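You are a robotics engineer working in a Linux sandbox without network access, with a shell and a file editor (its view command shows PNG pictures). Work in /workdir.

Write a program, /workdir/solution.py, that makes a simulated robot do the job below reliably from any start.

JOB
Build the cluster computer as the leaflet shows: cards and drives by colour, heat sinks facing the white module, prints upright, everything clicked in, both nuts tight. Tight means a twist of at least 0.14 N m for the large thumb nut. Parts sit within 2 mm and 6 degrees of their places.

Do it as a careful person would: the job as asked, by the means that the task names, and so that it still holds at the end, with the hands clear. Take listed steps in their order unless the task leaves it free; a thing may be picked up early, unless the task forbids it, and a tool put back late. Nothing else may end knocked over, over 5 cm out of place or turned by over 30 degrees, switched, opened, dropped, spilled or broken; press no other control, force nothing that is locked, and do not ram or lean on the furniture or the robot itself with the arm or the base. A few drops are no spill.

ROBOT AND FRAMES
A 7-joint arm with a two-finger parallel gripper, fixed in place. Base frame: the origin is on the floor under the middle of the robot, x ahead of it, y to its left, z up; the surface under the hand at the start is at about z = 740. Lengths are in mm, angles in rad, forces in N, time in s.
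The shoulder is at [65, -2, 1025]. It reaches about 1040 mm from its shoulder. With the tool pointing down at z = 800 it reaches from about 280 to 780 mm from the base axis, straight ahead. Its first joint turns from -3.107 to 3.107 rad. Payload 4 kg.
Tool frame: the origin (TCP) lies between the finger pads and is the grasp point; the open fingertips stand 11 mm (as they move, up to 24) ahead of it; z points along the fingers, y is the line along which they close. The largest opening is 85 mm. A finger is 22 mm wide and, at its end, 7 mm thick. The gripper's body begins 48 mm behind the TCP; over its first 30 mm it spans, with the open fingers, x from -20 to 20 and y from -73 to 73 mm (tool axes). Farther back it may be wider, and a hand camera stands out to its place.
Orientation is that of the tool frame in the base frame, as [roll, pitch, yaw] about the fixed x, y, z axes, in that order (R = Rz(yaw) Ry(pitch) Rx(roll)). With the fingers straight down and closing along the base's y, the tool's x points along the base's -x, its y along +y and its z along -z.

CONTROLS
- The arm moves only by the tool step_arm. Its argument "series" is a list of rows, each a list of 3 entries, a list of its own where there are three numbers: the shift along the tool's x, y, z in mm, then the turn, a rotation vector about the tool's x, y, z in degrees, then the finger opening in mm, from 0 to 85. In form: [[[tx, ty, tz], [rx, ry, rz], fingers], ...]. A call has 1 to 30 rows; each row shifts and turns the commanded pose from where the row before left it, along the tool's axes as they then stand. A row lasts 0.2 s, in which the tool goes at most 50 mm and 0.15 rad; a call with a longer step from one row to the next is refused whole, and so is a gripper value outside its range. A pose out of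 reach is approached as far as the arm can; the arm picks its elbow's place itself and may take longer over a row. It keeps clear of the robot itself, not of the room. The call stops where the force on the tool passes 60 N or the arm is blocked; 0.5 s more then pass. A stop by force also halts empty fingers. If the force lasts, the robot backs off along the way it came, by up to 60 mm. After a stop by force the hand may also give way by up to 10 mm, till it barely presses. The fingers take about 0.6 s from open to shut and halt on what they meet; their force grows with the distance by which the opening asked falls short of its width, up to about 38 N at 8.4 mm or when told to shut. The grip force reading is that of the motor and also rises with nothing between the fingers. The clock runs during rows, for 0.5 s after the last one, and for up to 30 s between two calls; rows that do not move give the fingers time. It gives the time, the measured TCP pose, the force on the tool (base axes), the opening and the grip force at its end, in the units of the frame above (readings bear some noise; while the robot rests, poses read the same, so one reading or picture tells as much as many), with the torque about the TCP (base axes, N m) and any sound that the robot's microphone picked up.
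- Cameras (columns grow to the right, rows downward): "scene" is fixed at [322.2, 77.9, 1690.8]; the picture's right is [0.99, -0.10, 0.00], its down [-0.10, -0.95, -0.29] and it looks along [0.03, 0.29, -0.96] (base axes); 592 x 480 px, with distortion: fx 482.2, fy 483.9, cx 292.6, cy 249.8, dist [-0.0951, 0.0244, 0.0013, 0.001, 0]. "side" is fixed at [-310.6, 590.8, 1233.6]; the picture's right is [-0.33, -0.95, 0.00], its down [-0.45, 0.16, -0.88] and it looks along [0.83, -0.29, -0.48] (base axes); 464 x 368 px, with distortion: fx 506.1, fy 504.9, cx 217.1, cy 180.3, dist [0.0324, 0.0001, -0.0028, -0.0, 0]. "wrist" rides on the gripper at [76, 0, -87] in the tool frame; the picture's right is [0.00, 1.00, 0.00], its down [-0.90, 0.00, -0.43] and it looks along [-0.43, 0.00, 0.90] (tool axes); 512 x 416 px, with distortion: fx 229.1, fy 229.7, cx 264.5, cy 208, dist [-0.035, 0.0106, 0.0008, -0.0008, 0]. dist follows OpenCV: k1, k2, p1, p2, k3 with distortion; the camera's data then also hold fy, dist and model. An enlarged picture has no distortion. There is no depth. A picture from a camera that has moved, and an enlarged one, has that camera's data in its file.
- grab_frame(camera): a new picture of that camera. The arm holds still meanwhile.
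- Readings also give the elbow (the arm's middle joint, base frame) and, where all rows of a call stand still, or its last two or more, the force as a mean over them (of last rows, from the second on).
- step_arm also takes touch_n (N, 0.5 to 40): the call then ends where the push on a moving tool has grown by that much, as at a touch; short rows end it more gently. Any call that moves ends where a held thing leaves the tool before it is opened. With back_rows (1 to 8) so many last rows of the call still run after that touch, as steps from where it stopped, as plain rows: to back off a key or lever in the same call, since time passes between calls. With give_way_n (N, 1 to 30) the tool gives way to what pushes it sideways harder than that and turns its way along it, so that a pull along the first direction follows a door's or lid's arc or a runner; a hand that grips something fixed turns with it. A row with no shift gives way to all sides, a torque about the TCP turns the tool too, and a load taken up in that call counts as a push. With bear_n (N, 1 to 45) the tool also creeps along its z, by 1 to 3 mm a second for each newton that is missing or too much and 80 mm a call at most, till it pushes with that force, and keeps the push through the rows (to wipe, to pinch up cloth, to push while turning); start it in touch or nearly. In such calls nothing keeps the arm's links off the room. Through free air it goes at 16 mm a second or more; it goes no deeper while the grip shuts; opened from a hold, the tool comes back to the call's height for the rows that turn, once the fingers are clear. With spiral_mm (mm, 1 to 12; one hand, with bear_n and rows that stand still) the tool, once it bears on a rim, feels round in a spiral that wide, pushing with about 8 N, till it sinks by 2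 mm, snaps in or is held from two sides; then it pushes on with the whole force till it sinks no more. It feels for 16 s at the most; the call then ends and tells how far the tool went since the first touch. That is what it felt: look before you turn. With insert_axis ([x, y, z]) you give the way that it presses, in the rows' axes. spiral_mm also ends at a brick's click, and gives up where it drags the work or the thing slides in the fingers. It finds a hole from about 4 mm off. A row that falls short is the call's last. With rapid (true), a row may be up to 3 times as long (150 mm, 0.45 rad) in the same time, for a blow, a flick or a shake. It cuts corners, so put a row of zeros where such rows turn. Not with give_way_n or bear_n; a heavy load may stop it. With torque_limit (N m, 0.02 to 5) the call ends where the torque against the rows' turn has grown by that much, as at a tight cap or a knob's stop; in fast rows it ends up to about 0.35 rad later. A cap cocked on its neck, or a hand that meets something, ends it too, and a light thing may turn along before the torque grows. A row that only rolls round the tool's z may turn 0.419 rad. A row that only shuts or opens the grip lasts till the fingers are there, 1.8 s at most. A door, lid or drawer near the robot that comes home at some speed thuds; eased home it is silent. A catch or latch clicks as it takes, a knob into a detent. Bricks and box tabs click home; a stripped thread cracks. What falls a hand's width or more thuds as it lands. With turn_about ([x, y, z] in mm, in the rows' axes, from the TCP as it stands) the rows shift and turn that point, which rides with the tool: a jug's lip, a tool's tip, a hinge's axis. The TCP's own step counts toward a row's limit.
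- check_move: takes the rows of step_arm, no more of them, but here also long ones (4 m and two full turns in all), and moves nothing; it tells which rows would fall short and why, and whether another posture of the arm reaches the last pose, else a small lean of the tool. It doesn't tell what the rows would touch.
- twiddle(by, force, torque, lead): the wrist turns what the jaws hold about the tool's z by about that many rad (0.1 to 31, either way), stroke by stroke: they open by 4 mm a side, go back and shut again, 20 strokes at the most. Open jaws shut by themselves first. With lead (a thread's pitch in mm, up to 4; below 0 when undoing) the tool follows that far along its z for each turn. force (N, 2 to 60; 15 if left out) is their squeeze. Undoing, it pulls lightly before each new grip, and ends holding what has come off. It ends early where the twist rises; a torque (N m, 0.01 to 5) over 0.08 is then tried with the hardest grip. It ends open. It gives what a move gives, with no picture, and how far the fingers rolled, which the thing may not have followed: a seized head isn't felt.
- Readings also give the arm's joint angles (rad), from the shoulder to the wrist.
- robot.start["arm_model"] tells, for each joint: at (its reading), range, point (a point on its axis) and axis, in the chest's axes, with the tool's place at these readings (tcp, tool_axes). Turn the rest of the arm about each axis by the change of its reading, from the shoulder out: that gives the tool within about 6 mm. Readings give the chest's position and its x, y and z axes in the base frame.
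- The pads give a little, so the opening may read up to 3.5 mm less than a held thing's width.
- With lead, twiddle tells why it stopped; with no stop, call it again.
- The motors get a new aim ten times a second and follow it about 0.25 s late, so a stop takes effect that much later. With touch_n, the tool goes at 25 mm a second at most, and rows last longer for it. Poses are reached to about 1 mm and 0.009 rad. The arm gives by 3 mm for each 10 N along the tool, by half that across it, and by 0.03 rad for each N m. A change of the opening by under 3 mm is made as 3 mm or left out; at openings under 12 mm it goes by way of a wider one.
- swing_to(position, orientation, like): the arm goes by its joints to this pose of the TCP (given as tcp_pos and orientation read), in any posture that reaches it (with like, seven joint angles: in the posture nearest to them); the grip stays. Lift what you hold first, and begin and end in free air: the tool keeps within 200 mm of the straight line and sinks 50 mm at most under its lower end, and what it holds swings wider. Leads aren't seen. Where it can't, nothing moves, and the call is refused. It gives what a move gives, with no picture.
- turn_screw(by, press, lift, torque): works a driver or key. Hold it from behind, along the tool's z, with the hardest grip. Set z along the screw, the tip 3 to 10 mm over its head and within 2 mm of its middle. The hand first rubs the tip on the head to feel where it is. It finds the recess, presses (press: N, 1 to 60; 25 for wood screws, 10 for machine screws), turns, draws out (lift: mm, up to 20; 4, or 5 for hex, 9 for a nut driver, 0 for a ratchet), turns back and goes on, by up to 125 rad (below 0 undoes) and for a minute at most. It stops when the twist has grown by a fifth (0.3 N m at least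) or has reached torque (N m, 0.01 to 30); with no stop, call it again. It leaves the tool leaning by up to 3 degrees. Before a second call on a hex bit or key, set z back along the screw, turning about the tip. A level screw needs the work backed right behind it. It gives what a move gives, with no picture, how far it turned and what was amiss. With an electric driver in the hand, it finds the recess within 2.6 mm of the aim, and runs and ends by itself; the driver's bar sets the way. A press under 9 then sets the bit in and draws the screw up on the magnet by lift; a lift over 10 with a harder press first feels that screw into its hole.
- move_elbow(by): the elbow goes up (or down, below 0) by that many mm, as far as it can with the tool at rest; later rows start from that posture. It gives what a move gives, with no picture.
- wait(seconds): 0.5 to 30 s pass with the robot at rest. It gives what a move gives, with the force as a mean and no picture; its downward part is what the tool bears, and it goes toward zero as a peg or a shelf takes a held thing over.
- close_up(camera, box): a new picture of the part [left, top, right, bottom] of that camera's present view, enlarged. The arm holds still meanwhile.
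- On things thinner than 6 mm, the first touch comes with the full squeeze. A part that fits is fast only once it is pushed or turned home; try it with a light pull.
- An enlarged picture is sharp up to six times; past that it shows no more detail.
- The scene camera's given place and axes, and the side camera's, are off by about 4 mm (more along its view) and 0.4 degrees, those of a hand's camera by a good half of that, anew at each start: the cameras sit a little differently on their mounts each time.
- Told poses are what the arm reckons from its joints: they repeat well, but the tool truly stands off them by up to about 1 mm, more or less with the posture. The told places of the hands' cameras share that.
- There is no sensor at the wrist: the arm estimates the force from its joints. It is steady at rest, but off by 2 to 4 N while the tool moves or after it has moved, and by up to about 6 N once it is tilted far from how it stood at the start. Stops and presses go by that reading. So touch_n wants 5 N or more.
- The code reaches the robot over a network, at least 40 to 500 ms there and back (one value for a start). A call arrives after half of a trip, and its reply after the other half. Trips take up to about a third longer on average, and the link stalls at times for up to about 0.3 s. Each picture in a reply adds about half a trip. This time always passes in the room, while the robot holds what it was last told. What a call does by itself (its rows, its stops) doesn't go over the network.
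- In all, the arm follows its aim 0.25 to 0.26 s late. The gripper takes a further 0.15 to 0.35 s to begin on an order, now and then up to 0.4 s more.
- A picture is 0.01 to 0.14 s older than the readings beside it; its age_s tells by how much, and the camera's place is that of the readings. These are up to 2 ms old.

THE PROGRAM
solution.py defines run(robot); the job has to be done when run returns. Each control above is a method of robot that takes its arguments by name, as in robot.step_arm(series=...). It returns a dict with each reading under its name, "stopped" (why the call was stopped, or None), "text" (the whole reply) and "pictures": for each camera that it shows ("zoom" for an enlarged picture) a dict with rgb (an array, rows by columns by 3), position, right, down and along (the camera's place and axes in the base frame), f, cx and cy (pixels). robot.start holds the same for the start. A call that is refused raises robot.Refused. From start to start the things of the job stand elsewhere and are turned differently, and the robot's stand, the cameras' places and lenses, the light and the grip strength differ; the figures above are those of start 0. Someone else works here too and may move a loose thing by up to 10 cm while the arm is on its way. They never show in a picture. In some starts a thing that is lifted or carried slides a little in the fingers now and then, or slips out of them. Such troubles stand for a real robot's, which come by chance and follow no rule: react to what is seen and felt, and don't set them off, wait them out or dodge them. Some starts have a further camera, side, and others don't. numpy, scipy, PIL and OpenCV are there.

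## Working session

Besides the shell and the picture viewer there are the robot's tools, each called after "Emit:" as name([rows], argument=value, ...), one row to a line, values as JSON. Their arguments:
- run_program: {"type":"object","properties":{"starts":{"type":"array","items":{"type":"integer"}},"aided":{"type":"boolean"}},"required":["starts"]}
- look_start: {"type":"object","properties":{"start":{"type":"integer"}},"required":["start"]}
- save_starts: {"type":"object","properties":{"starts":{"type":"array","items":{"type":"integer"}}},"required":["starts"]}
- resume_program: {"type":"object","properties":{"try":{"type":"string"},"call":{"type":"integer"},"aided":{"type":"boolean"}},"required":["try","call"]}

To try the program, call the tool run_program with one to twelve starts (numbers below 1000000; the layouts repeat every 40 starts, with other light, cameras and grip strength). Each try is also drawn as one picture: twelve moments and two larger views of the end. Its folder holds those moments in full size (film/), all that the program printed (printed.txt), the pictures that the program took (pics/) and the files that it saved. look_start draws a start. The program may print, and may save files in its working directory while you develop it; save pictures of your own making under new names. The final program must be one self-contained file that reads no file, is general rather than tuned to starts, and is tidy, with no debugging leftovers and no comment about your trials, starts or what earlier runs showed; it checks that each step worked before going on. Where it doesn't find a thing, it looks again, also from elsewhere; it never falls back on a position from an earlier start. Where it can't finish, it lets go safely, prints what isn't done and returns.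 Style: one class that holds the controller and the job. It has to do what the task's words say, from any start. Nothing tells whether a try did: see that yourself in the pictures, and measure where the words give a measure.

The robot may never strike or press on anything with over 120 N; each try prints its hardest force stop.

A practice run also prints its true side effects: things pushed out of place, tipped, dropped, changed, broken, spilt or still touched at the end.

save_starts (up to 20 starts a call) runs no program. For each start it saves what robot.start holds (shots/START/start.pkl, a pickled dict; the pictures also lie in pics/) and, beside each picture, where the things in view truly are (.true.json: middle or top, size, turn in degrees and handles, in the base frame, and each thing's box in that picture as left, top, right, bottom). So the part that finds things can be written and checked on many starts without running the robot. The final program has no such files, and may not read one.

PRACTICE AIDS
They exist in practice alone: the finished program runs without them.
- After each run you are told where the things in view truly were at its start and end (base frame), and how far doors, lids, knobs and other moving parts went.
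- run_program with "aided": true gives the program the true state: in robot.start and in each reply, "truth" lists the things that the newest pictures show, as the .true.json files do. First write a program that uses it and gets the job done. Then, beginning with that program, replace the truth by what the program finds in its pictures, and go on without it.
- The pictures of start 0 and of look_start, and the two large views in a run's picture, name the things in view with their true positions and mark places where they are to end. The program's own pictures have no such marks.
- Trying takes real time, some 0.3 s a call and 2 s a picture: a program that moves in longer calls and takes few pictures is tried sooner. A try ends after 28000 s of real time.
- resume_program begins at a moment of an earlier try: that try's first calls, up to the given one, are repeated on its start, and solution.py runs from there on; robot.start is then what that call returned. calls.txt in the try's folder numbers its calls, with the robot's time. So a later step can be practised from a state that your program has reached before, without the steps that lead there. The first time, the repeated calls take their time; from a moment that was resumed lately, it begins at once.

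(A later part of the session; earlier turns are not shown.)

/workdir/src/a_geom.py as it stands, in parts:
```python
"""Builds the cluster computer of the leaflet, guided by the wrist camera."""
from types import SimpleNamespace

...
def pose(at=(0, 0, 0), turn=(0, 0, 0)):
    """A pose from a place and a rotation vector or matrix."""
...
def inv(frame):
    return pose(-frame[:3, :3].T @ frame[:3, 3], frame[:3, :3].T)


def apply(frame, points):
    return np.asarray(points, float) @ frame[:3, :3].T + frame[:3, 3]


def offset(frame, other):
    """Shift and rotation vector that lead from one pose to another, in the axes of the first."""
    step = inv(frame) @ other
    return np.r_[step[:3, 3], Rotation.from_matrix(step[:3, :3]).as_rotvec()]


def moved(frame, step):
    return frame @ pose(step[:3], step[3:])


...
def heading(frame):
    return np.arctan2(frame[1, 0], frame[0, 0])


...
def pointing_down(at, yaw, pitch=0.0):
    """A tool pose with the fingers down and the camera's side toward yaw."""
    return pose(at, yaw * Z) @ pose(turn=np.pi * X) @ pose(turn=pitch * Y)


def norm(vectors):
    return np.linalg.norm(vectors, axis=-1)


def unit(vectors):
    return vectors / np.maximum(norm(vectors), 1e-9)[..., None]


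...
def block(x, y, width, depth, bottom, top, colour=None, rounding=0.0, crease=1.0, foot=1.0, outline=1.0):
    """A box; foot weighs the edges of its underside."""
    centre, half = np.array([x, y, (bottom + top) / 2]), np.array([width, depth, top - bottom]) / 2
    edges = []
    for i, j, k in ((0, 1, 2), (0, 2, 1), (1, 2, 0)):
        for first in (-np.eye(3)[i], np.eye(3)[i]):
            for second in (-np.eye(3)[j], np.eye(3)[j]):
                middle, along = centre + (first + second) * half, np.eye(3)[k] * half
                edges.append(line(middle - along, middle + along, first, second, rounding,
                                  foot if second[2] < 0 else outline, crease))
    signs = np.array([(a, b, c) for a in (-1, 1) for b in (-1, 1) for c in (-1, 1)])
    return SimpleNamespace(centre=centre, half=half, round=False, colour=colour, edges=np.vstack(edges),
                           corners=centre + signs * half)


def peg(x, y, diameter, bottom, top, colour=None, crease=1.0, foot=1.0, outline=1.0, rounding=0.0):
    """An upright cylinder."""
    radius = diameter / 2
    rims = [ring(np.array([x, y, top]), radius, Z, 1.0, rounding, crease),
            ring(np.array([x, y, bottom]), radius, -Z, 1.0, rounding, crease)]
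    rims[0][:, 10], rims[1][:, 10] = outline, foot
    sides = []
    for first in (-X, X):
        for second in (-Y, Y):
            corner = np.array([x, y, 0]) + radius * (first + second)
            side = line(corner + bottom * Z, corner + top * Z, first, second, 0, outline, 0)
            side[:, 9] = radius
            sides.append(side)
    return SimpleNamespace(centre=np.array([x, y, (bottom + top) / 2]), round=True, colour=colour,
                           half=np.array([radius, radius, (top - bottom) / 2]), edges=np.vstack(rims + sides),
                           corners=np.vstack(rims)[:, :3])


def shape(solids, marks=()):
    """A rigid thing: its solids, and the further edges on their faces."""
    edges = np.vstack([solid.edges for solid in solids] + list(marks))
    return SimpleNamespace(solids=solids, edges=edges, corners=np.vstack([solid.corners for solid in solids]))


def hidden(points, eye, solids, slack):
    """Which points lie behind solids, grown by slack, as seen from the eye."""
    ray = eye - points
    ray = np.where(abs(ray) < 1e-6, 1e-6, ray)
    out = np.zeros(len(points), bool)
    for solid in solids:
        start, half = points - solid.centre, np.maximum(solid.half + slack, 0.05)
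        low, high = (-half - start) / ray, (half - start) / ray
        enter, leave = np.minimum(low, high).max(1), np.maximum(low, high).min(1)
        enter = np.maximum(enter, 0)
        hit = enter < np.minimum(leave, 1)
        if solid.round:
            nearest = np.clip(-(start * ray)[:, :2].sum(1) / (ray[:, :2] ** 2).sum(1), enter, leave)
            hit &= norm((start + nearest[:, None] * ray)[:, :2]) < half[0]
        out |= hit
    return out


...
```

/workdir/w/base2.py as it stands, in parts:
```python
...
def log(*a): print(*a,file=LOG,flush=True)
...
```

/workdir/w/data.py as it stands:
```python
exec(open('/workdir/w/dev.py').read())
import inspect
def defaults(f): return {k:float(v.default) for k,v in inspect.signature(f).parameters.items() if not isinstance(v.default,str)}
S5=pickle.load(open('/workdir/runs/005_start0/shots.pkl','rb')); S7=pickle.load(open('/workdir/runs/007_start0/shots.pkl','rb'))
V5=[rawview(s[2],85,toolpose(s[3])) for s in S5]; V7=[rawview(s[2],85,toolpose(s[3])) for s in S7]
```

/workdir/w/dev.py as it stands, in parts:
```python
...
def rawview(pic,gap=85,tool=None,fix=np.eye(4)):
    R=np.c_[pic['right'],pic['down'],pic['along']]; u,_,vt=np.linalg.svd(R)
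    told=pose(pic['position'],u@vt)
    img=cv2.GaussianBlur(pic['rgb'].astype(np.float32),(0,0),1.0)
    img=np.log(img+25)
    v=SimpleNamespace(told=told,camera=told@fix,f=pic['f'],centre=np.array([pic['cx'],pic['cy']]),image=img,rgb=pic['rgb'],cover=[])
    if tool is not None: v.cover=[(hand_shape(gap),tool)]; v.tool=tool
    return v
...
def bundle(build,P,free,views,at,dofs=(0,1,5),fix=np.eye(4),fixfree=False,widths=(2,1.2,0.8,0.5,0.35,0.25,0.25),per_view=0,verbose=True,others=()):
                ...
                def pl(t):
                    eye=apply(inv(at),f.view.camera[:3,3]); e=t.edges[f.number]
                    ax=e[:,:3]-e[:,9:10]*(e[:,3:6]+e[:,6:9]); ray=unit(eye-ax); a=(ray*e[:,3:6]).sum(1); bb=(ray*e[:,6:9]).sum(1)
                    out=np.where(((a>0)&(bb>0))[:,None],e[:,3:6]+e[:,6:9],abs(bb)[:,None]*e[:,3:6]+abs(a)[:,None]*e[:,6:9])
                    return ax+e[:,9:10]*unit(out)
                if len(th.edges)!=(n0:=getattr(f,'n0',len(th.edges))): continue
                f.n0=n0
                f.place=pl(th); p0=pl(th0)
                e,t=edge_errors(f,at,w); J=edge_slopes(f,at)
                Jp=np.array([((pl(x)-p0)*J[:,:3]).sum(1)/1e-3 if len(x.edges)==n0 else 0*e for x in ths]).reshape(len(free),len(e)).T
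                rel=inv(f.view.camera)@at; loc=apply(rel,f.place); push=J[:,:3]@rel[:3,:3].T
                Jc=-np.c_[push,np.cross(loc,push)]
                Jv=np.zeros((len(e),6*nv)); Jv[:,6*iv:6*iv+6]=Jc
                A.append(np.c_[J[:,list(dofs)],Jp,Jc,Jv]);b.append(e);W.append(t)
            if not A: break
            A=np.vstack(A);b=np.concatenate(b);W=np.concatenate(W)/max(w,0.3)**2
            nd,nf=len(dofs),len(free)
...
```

```bash
cd /workdir; python3 - <<'E'
s=open('src/a_geom.py').read()
a=s.index('def hidden(')
head=s[:a]
head=head.replace('''    return SimpleNamespace(centre=centre, half=half, round=False, colour=colour, edges=np.vstack(edges),
                           corners=centre + signs * half)''','''    return SimpleNamespace(centre=centre, half=half, round=False, colour=colour, edges=np.vstack(edges),
                           rounding=rounding, corners=centre + signs * half)''')
head=head.replace('''                           corners=np.vstack(rims)[:, :3])''','''                           rounding=rounding, corners=np.vstack(rims)[:, :3])''')
head=head.replace('''def shape(solids, marks=()):
    """A rigid thing: its solids, and the further edges on their faces."""
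    edges = np.vstack([solid.edges for solid in solids] + list(marks))
    return SimpleNamespace(solids=solids, edges=edges, corners=np.vstack([solid.corners for solid in solids]))
''','''def shape(solids, marks=()):
    """A rigid thing: its solids, and the further edges on their faces."""
    corners = np.vstack([solid.corners for solid in solids])
    middle = (corners.min(0) + corners.max(0)) / 2
    return SimpleNamespace(solids=solids, marks=list(marks), corners=corners, middle=middle,
                           radius=norm(corners - middle).max(),
                           edges=np.vstack([solid.edges for solid in solids] + list(marks)),
                           skin=np.vstack([corners] + [skin(solid) for solid in solids]))


def skin(solid):
    """Points along a solid's edges."""
    points = solid.edges[:, :3].copy()
    if solid.round:
        points[:, :2] = solid.centre[:2] + solid.half[0] * unit(points[:, :2] - solid.centre[:2])
    return points[::2]
''')
tail='''def hidden(points, eye, solids, own=False):
    """Which points lie behind solids as seen from the eye; own solids spare the points on their surface."""
    ray = eye - points
    ray = np.where(abs(ray) < 1e-6, 1e-6, ray)
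    out = np.zeros(len(points), bool)
    for solid in solids:
        start = points - solid.centre
        half = np.maximum(solid.half + (-0.3 - 0.45 * solid.rounding if own else 0.3), 0.05)
        low, high = (-half - start) / ray, (half - start) / ray
        enter, leave = np.minimum(low, high).max(1).clip(0), np.maximum(low, high).min(1)
        hit = enter < np.minimum(leave, 1)
        if solid.round:
            nearest = np.clip(-(start * ray)[:, :2].sum(1) / (ray[:, :2] ** 2).sum(1), enter, leave)
            hit &= norm((start + nearest[:, None] * ray)[:, :2]) < half[0]
        out |= hit
    return out


def distance(points, solids):
    """How far the nearest of the points is from the solids; below zero inside one."""
    least = np.inf
    for solid in solids:
        out = abs(points - solid.centre)
        if solid.round:
            out = np.c_[norm(out[:, :2]), out[:, 2]] - solid.half[1:]
        else:
            out = out - solid.half
        least = min(least, (norm(out.clip(0)) + out.max(1).clip(None, 0)).min(initial=np.inf))
    return least


def clearance(thing, at, others, enough=15.0):
    """The room between a shape and other placed shapes, up to what is enough."""
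    least = enough
    for other, frame in others:
        for (one, two, step) in ((other, thing, inv(at) @ frame), (thing, other, inv(frame) @ at)):
            if distance(apply(step, one.middle)[None], two.solids) > one.radius + least:
                break
            points = apply(step, one.skin)
            near = (points > two.corners.min(0) - least) & (points < two.corners.max(0) + least)
            least = min(least, distance(points[near.all(1)], two.solids))
    return least


# ---------------------------------------------------------------- the robot

SHOULDER = np.array([60.0, 0.0, 1025.0])
UPPER_ARM, FOREARM, HAND = 420.7, 314.5, 309.5
REACH = 726.0


def finger_reach(gap):
    """How far the fingertips stand ahead of the TCP at an opening."""
    return np.sqrt(57.5 ** 2 - (gap / 2 - 5.6) ** 2) - 33.0


@lru_cache(None)
def hand_shape(gap, whole=True):
    """The gripper in the tool frame, with or without the wrist and its cameras."""
    tip = finger_reach(gap)
    solids = [block(0, 0, 40, gap / 2 + 104, -80, -46)]
    for side in (-1, 1):
        solids += [block(0, side * (gap / 2 + 3.75), 22, 7.5, tip - 38, tip),
                   block(0, side * (gap / 2 + 7), 16, 14, tip - 38, tip - 7),
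                   block(0, side * (gap / 4 + 20), 38, gap / 2 + 36, -48, tip - 38)]
    if whole:
        solids += [block(66, 0, 48, 28, -102, -73), block(-47, 0, 20, 40, -112, -74),
                   block(48, 0, 60, 92, -170, -122), peg(0, 0, 92, -HAND, -78)]
    return shape(solids)


def posture(tool):
    """A tool pose as the wrist's bearing and radius, the TCP's height, the lean and the twist of the hand."""
    wrist = apply(tool, -HAND * Z) - SHOULDER
    bearing = np.arctan2(wrist[1], wrist[0])
    turned = pose(turn=-bearing * Z) @ tool
    tip = unit(np.cross(-Z, turned[:3, 2])) * lean(tool)
    return np.array([bearing, norm(wrist[:2]), tool[2, 3], tip[0], tip[1], heading(pose(turn=-tip) @ turned)])


def from_posture(values):
    bearing, radius, height, tip_x, tip_y, twist = values
    tool = pose(turn=bearing * Z) @ pose(turn=(tip_x, tip_y, 0)) @ pointing_down((0, 0, 0), twist)
    tool[:3, 3] = SHOULDER + radius * np.array([np.cos(bearing), np.sin(bearing), 0]) + HAND * tool[:3, 2]
    tool[2, 3] = height
    return tool


def lean(tool):
    return np.arccos(np.clip(-tool[2, 2], -1, 1))


def in_reach(tool, twist=2.8):
    """Whether the arm, with its elbow up, can take this pose."""
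    wrist = apply(tool, -HAND * Z) - SHOULDER
    span = norm(wrist)
    if not 250 < span < REACH or norm(wrist[:2]) < 200 or abs(posture(tool)[5]) > twist:
        return False
    bend = np.arccos((FOREARM ** 2 + span ** 2 - UPPER_ARM ** 2) / (2 * FOREARM * span))
    slope = np.arcsin(wrist[2] / span) - bend
    forearm = np.r_[np.cos(slope) * unit(wrist[:2]), np.sin(slope)]
    return forearm @ tool[:3, 2] > np.cos(1.95)


def drawn_in(tool):
    """The pose, brought toward the shoulder as far as the arm's length demands."""
    values = posture(tool)
    rise = apply(tool, -HAND * Z)[2] - SHOULDER[2]
    values[1] = min(values[1], np.sqrt((REACH - 2) ** 2 - rise ** 2))
    return from_posture(values)


def path(start, goal, stride):
    """Poses that lead from one tool pose to another, swinging round the shoulder and within the wrist's turn."""
    first, last = posture(start), posture(goal)
    swing = abs(last - first)
    count = max(1, int(np.ceil(max(norm(goal[:3, 3] - start[:3, 3]) / stride,
                                   (abs((last - first)[[0, 5]].sum()) + norm(swing[3:5])) / 0.14))))
    while True:
        poses = [from_posture(first + share * (last - first)) for share in np.linspace(0, 1, count + 1)]
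        steps = np.array([offset(a, b) for a, b in zip(poses, poses[1:])])
        if norm(steps[:, :3]).max() < 49 and norm(steps[:, 3:]).max() < 0.148:
            return poses[1:]
        count += 1


# ---------------------------------------------------------------- fitting shapes to pictures

def project(view, points):
    local = apply(inv(view.camera), points)
    return view.centre + view.f * local[..., :2] / np.maximum(local[..., 2:], 1.0)


def sample(image, pixels):
    """The image's values at an array of pixels, n by m by 2."""
    pixels = pixels.astype(np.float32)
    return cv2.remap(image, pixels[..., 0], pixels[..., 1], cv2.INTER_LINEAR, borderMode=cv2.BORDER_REPLICATE)


def in_sight(points, at, view, others):
    """The numbers of those points, given in a frame, that the picture shows past other placed shapes."""
    pixel = project(view, apply(at, points))
    keep = np.flatnonzero(((pixel > 4) & (pixel < np.array(view.image.shape[1::-1]) - 5)).all(1))
    for other, frame in list(others) + view.cover:
        there, eye = apply(inv(frame) @ at, points[keep]), apply(inv(frame), view.camera[:3, 3])
        near = np.flatnonzero(norm(np.cross(other.middle - eye, unit(there - eye))) < other.radius + 1)
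        if len(near):
            keep = np.delete(keep, near[hidden(there[near], eye, other.solids)])
    return keep


def edges_in_view(thing, at, view, others=()):
    """The visible samples of a shape's edges: places and directions in its frame, weights, and their numbers."""
    eye = apply(inv(at), view.camera[:3, 3])
    place, first, second = thing.edges[:, :3], thing.edges[:, 3:6], thing.edges[:, 6:9]
    rounding, outline, crease = thing.edges[:, 9:].T
    axis = place - rounding[:, None] * (first + second)
    ray = unit(eye - axis)
    a, b = (ray * first).sum(1), (ray * second).sum(1)
    both = (a > 0) & (b > 0)
    out = np.where(both[:, None], first + second, abs(b)[:, None] * first + abs(a)[:, None] * second)
    place = axis + rounding[:, None] * unit(out)
    weight = np.where(both, crease, outline) * (np.maximum(a, b) > 0.04)
    keep = np.flatnonzero(weight > 0)
    keep = keep[in_sight(place[keep], at, view, others)]
    keep = keep[~hidden(place[keep], eye, thing.solids, own=True)]
    return place[keep], np.cross(first[keep], second[keep]), weight[keep], keep


def edge_search(thing, at, view, others, reach):
    """For each visible edge sample, the steps of colour found across it within reach (mm)."""
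    place, along, weight, number = edges_in_view(thing, at, view, others)
    if len(place) < 4:
        return None
    points = apply(at, place)
    pixel = project(view, points)
    run = unit(project(view, apply(at, place + 0.1 * along)) - pixel)
    across = np.c_[-run[:, 1], run[:, 0]]
    scale = view.f / apply(inv(view.camera), points)[:, 2]
    span = int(min(reach * np.median(scale), 60)) + 4
    steps = np.arange(-span, span + 1.0)
    grid = pixel[:, None] + steps[None, :, None] * across[:, None]
    profile = sum(sample(view.image, grid + shift * run[:, None]) for shift in (-1.5, 0, 1.5)) / 3
    slope = norm(profile[:, 2:] - profile[:, :-2])
    left, middle, right = slope[:, :-2], slope[:, 1:-1], slope[:, 2:]
    peak = (middle > left) & (middle >= right)
    where = steps[2:-2] + 0.5 * (left - right) / np.minimum(left - 2 * middle + right, -1e-9)
    contrast = middle / (profile[:, 2:-2].mean(2) + 25)
    strength = peak * np.clip((contrast - 0.015) / 0.08, 0, 1) * np.sqrt(middle / slope.max(1, keepdims=True).clip(1e-6))
    return SimpleNamespace(view=view, place=place, pixel=pixel, across=across, scale=scale, weight=weight,
                           where=where * peak, strength=strength, number=number)


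def edge_errors(found, at, width):
    """Each sample's distance (mm) to the step that it most likely belongs to, and the trust in that."""
    shift = ((project(found.view, apply(at, found.place)) - found.pixel) * found.across).sum(1)
    error = (found.where - shift[:, None]) / found.scale[:, None]
    width = np.maximum(width, 0.8 / found.scale)[:, None]
    likely = found.strength * np.exp(-0.5 * (error / width) ** 2)
    total = likely.sum(1)
    return (likely * error).sum(1) / (total + 1e-9), found.weight * total / (total + 0.15)


def edge_slopes(found, at, frame):
    """How each sample moves across its edge (mm) with a small shift and turn in the axes of a frame."""
    local = apply(inv(found.view.camera) @ at, found.place)
    push = np.c_[found.across, -(found.across * local[:, :2]).sum(1) / local[:, 2]]
    push = push @ (inv(found.view.camera) @ frame)[:3, :3]
    return np.c_[push, np.cross(apply(inv(frame) @ at, found.place), push)]


def fit(thing, at, views, others, spread, frame=None, widths=(2.0, 1.0, 0.5, 0.3)):
    """Brings a shape's edges onto those of the pictures, and tells what share of them is seen there.

    spread is how far the pose may be off: shifts and turns in the axes of frame, or of the shape itself.
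    """
    frame = at if frame is None else frame
    rest, step, stiffness = inv(frame) @ at, np.zeros(6), np.diag(np.asarray(spread, float) ** -2)
    for width in widths:
        searches = [edge_search(thing, at, view, others, 3 * width) for view in views]
        searches = [found for found in searches if found]
        for _ in range(4):
            normal, pull, seen, expected = stiffness.copy(), -stiffness @ step, 0.0, 0.0
            for found in searches:
                error, trust = edge_errors(found, at, width)
                slopes = edge_slopes(found, at, frame @ pose(step[:3]))
                weighted = slopes.T * trust * 0.05 / width / widths[-1]
                normal += weighted @ slopes
                pull += weighted @ error
                seen, expected = seen + trust.sum(), expected + found.weight.sum()
            step += np.linalg.solve(normal, pull)
            at = moved(frame, step) @ rest
    return SimpleNamespace(at=at, step=step, support=seen / (expected + 5), seen=seen)
'''
head=head.replace('from types import','from functools import lru_cache\nfrom types import')
open('src/a_geom.py','w').write(head+tail)
d=open('w/dev.py').read()
d=d.replace("    img=np.log(img+25)\n","").replace("hand_shape(gap),tool","hand_shape(gap,False),tool").replace("edge_slopes(f,at)","edge_slopes(f,at,at)")
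open('w/dev.py','w').write(d)
E
cat w/t2.py w/t3.py; python3 -c "
import pickle
for k in 'back card drive fan guide nut orange pillar plate white'.split():
    r=pickle.load(open(f'/workdir/w/fit_{k}.pkl','rb')); print(k,{a:round(b,1) for a,b in r[0].items()},r[1][:3,3].round(1))
"
```

```text
exec(open('/workdir/w/data.py').read()); exec(open('/workdir/w/m_parts.py').read())
_,fix=pickle.load(open('w/fix0.pkl','rb'))
d=np.radians
def A(x,y,z,yaw): return pose([x+.3,y+.9,z],d(yaw)*Z)
J=[('back',back,A(208,372,752,160),[V5[i] for i in(5,16,26,36)]+[V7[i] for i in(22,23,33)],('W',)),
('orange',module,A(532,217,740,60),[V5[i] for i in(6,17,27,37)]+[V7[i] for i in(26,36,38,39)],('H','r','pw','pd')),
('white',module,A(518,138,740,94),[V5[i] for i in(7,18,28,38)]+[V7[i] for i in(29,31)],('H','r','pw','pd')),
('fan',fan,A(581,449,740,153),[V5[i] for i in(2,13,23,33,24)]+[V7[i] for i in(14,15,16)],('H',)),
('guide',guide,A(370,590,740,146),[V5[i] for i in(1,12)]+[V7[i] for i in(10,11,12,13,17)],('H','r')),
('plate',plate,A(361,217,752,-39),[V5[i] for i in(4,15,25,35)]+[V7[i] for i in(19,20,21)],('hx',)),
('card',card,A(288.5,467.3,744,-42),[V5[i] for i in(8,19,29,39)]+[V7[i] for i in(32,33,34,35)],('H','r')),
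('drive',drive,A(545,306,745,-42),[V5[i] for i in(9,20,30,40)]+[V7[i] for i in(36,37,38,39)],('H','z0')),
('pillar',pillar,A(480,526,748,0),[V5[i] for i in(3,14,34)]+[V7[i] for i in(17,18)],('H',)),
('nut',nut,A(560,347,740,0),[V5[i] for i in(10,21,31,41)]+[V7[i] for i in(8,37,40)],())]
ims=[]
for name,f,at,vs,fixed in J:
    if len(sys.argv)>1 and name not in sys.argv: continue
    print('==',name); P=defaults(f)
    if name=='nut':
        v=V5[10]; v.camera=v.told@fix; u=np.array([395,221])/0.95; ray=v.camera[:3,:3]@np.r_[(u-v.centre)/v.f,1]; p=v.camera[:3,3]+ray*(749-v.camera[2,3])/ray[2]; at=pose([p[0],p[1],740])
    dofs=(0,1,2,3,4,5) if name in('back','plate','card','drive') else (0,1,2) if name in('pillar','nut') else (0,1,2,5)
    P,at,_,pv=bundle(f,P,[],vs,at,dofs,fix,False,(1.5,1,.7),per_view=0.1,verbose=False)
    P,at,_,pv=bundle(f,P,[k for k in P if k not in fixed],vs,at,dofs,fix,False,(1.2,1,.7,.7,.5,.4,.3,.3,.2,.2),per_view=0.2)
    pickle.dump((P,at),open(f'w/fit_{name}.pkl','wb'))
    ims.append([draw(v,[(f(**P),at)],1.5,gain=1.4) for v in vs])
pickle.dump(ims,open('w/ims.pkl','wb'))
exec(open('/workdir/w/data.py').read())
_,fix=pickle.load(open('w/fix0.pkl','rb'))
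for v in V5+V7: v.camera=v.told@fix
L=lambda n: pickle.load(open(f'w/fit_{n}.pkl','rb'))[1]
def o(v,at,xr,yr,z,s,gain=1.0,step=5): return grid(np.clip(ortho(v,at,xr,yr,z,s)*gain,0,255).astype(np.uint8),xr,yr,s,step)
bp=L('back'); bp[2,3]=753.18+11.97-13
YZ=pose(turn=np.array([[0,0,1],[1,0,0],[0,1,0.]]))
cd=L('card'); cd[2,3]=744.5; dr=L('drive'); dr[2,3]=745.5
ims=[o(V5[16],bp,(25,85),(-30,30),13,8),o(V5[16],bp,(25,85),(-30,30),8.1,8),o(V7[32],cd@YZ,(-40,40),(0,80),1,6,2.2),o(V7[33],cd@YZ,(-40,40),(0,80),1,6,2.2),
 o(V7[35],cd,(-30,30),(-30,30),76,8),o(V7[37],dr@YZ,(-20,20),(0,40),-4,12),o(V5[20],dr,(-15,15),(-15,15),35,16),o(V5[3],L('pillar'),(-10,10),(-10,10),74,24,step=2)]
tile(ims,4)
back {'W': 160.0, 'D': np.float64(55.9), 't': np.float64(1.0), 'c1': np.float64(39.1), 'c2': np.float64(13.0), 'cw': np.float64(9.1), 'cd': np.float64(42.0), 'ch': np.float64(12.0), 'iw': np.float64(3.2), 'idd': np.float64(42.6), 'mx': np.float64(66.1), 'mw': np.float64(17.3), 'md': np.float64(31.3), 'mh': np.float64(7.1), 'miw': np.float64(17.5), 'mid': np.float64(31.5), 'hd': np.float64(3.1), 'mx2': np.float64(66.2)} [207.9 372.7 753.2]
card {'hw': np.float64(12.8), 'hd': np.float64(44.5), 'h0': np.float64(62.0), 'H': 76.0, 'r': 1.5, 'sw': np.float64(3.9), 'sd': np.float64(9.8), 't': np.float64(0.4), 'D': np.float64(64.1), 'p0': np.float64(7.2), 'p1': np.float64(56.2), 'kw': np.float64(9.0), 'kd': np.float64(34.0), 'k0': np.float64(20.9), 'k1': np.float64(53.0), 'nd': np.float64(36.4)} [288.7 468.1 742.2]
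drive {'W': np.float64(7.9), 'D': np.float64(15.8), 'z0': 8.0, 'z1': np.float64(34.5), 'H': 35.0, 'r': np.float64(1.4), 'cw': np.float64(4.2), 'cd': np.float64(14.5), 'r2': np.float64(-6.2)} [544.8 306.3 743.6]
fan {'W': np.float64(50.3), 'D': np.float64(19.4), 'H': 50.0, 'r': np.float64(5.5)} [581.  450.4 740.9]
guide {'W': np.float64(107.7), 'D': np.float64(11.8), 'H': 41.0, 'r': 0.0, 'nw': np.float64(6.4), 'nd': np.float64(4.5), 'sw': np.float64(2.6), 'c1': np.float64(39.0), 'c2': np.float64(13.0), 'sz': np.float64(38.0)} [369.7 591.5 740.6]
nut {'D': np.float64(19.4), 'H': np.float64(11.1), 'bd': np.float64(5.4)} [567.2 366.8 741.2]
orange {'W': np.float64(21.8), 'D': np.float64(33.7), 'H': 28.0, 'z0': np.float64(6.0), 'r': 0.8, 'pw': 14.0, 'pd': 26.0} [532.  217.6 740.5]
pillar {'D': np.float64(11.9), 'H': 74.0, 'cd': np.float64(4.8), 'bd': np.float64(5.6), 'cz': np.float64(72.8)} [479.9 527.4 748.9]
plate {'W': np.float64(201.1), 'D': np.float64(57.5), 'H': np.float64(2.9), 'hx': 90.0, 'hd': np.float64(5.3), 'ww': np.float64(15.0), 'wd': np.float64(46.8), 'c1': np.float64(39.0), 'c2': np.float64(13.0)} [360.7 217.6 753.8]
white {'W': np.float64(22.1), 'D': np.float64(34.0), 'H': 28.0, 'z0': np.float64(6.0), 'r': 0.8, 'pw': 14.0, 'pd': 26.0} [518.  139.  740.3]
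```

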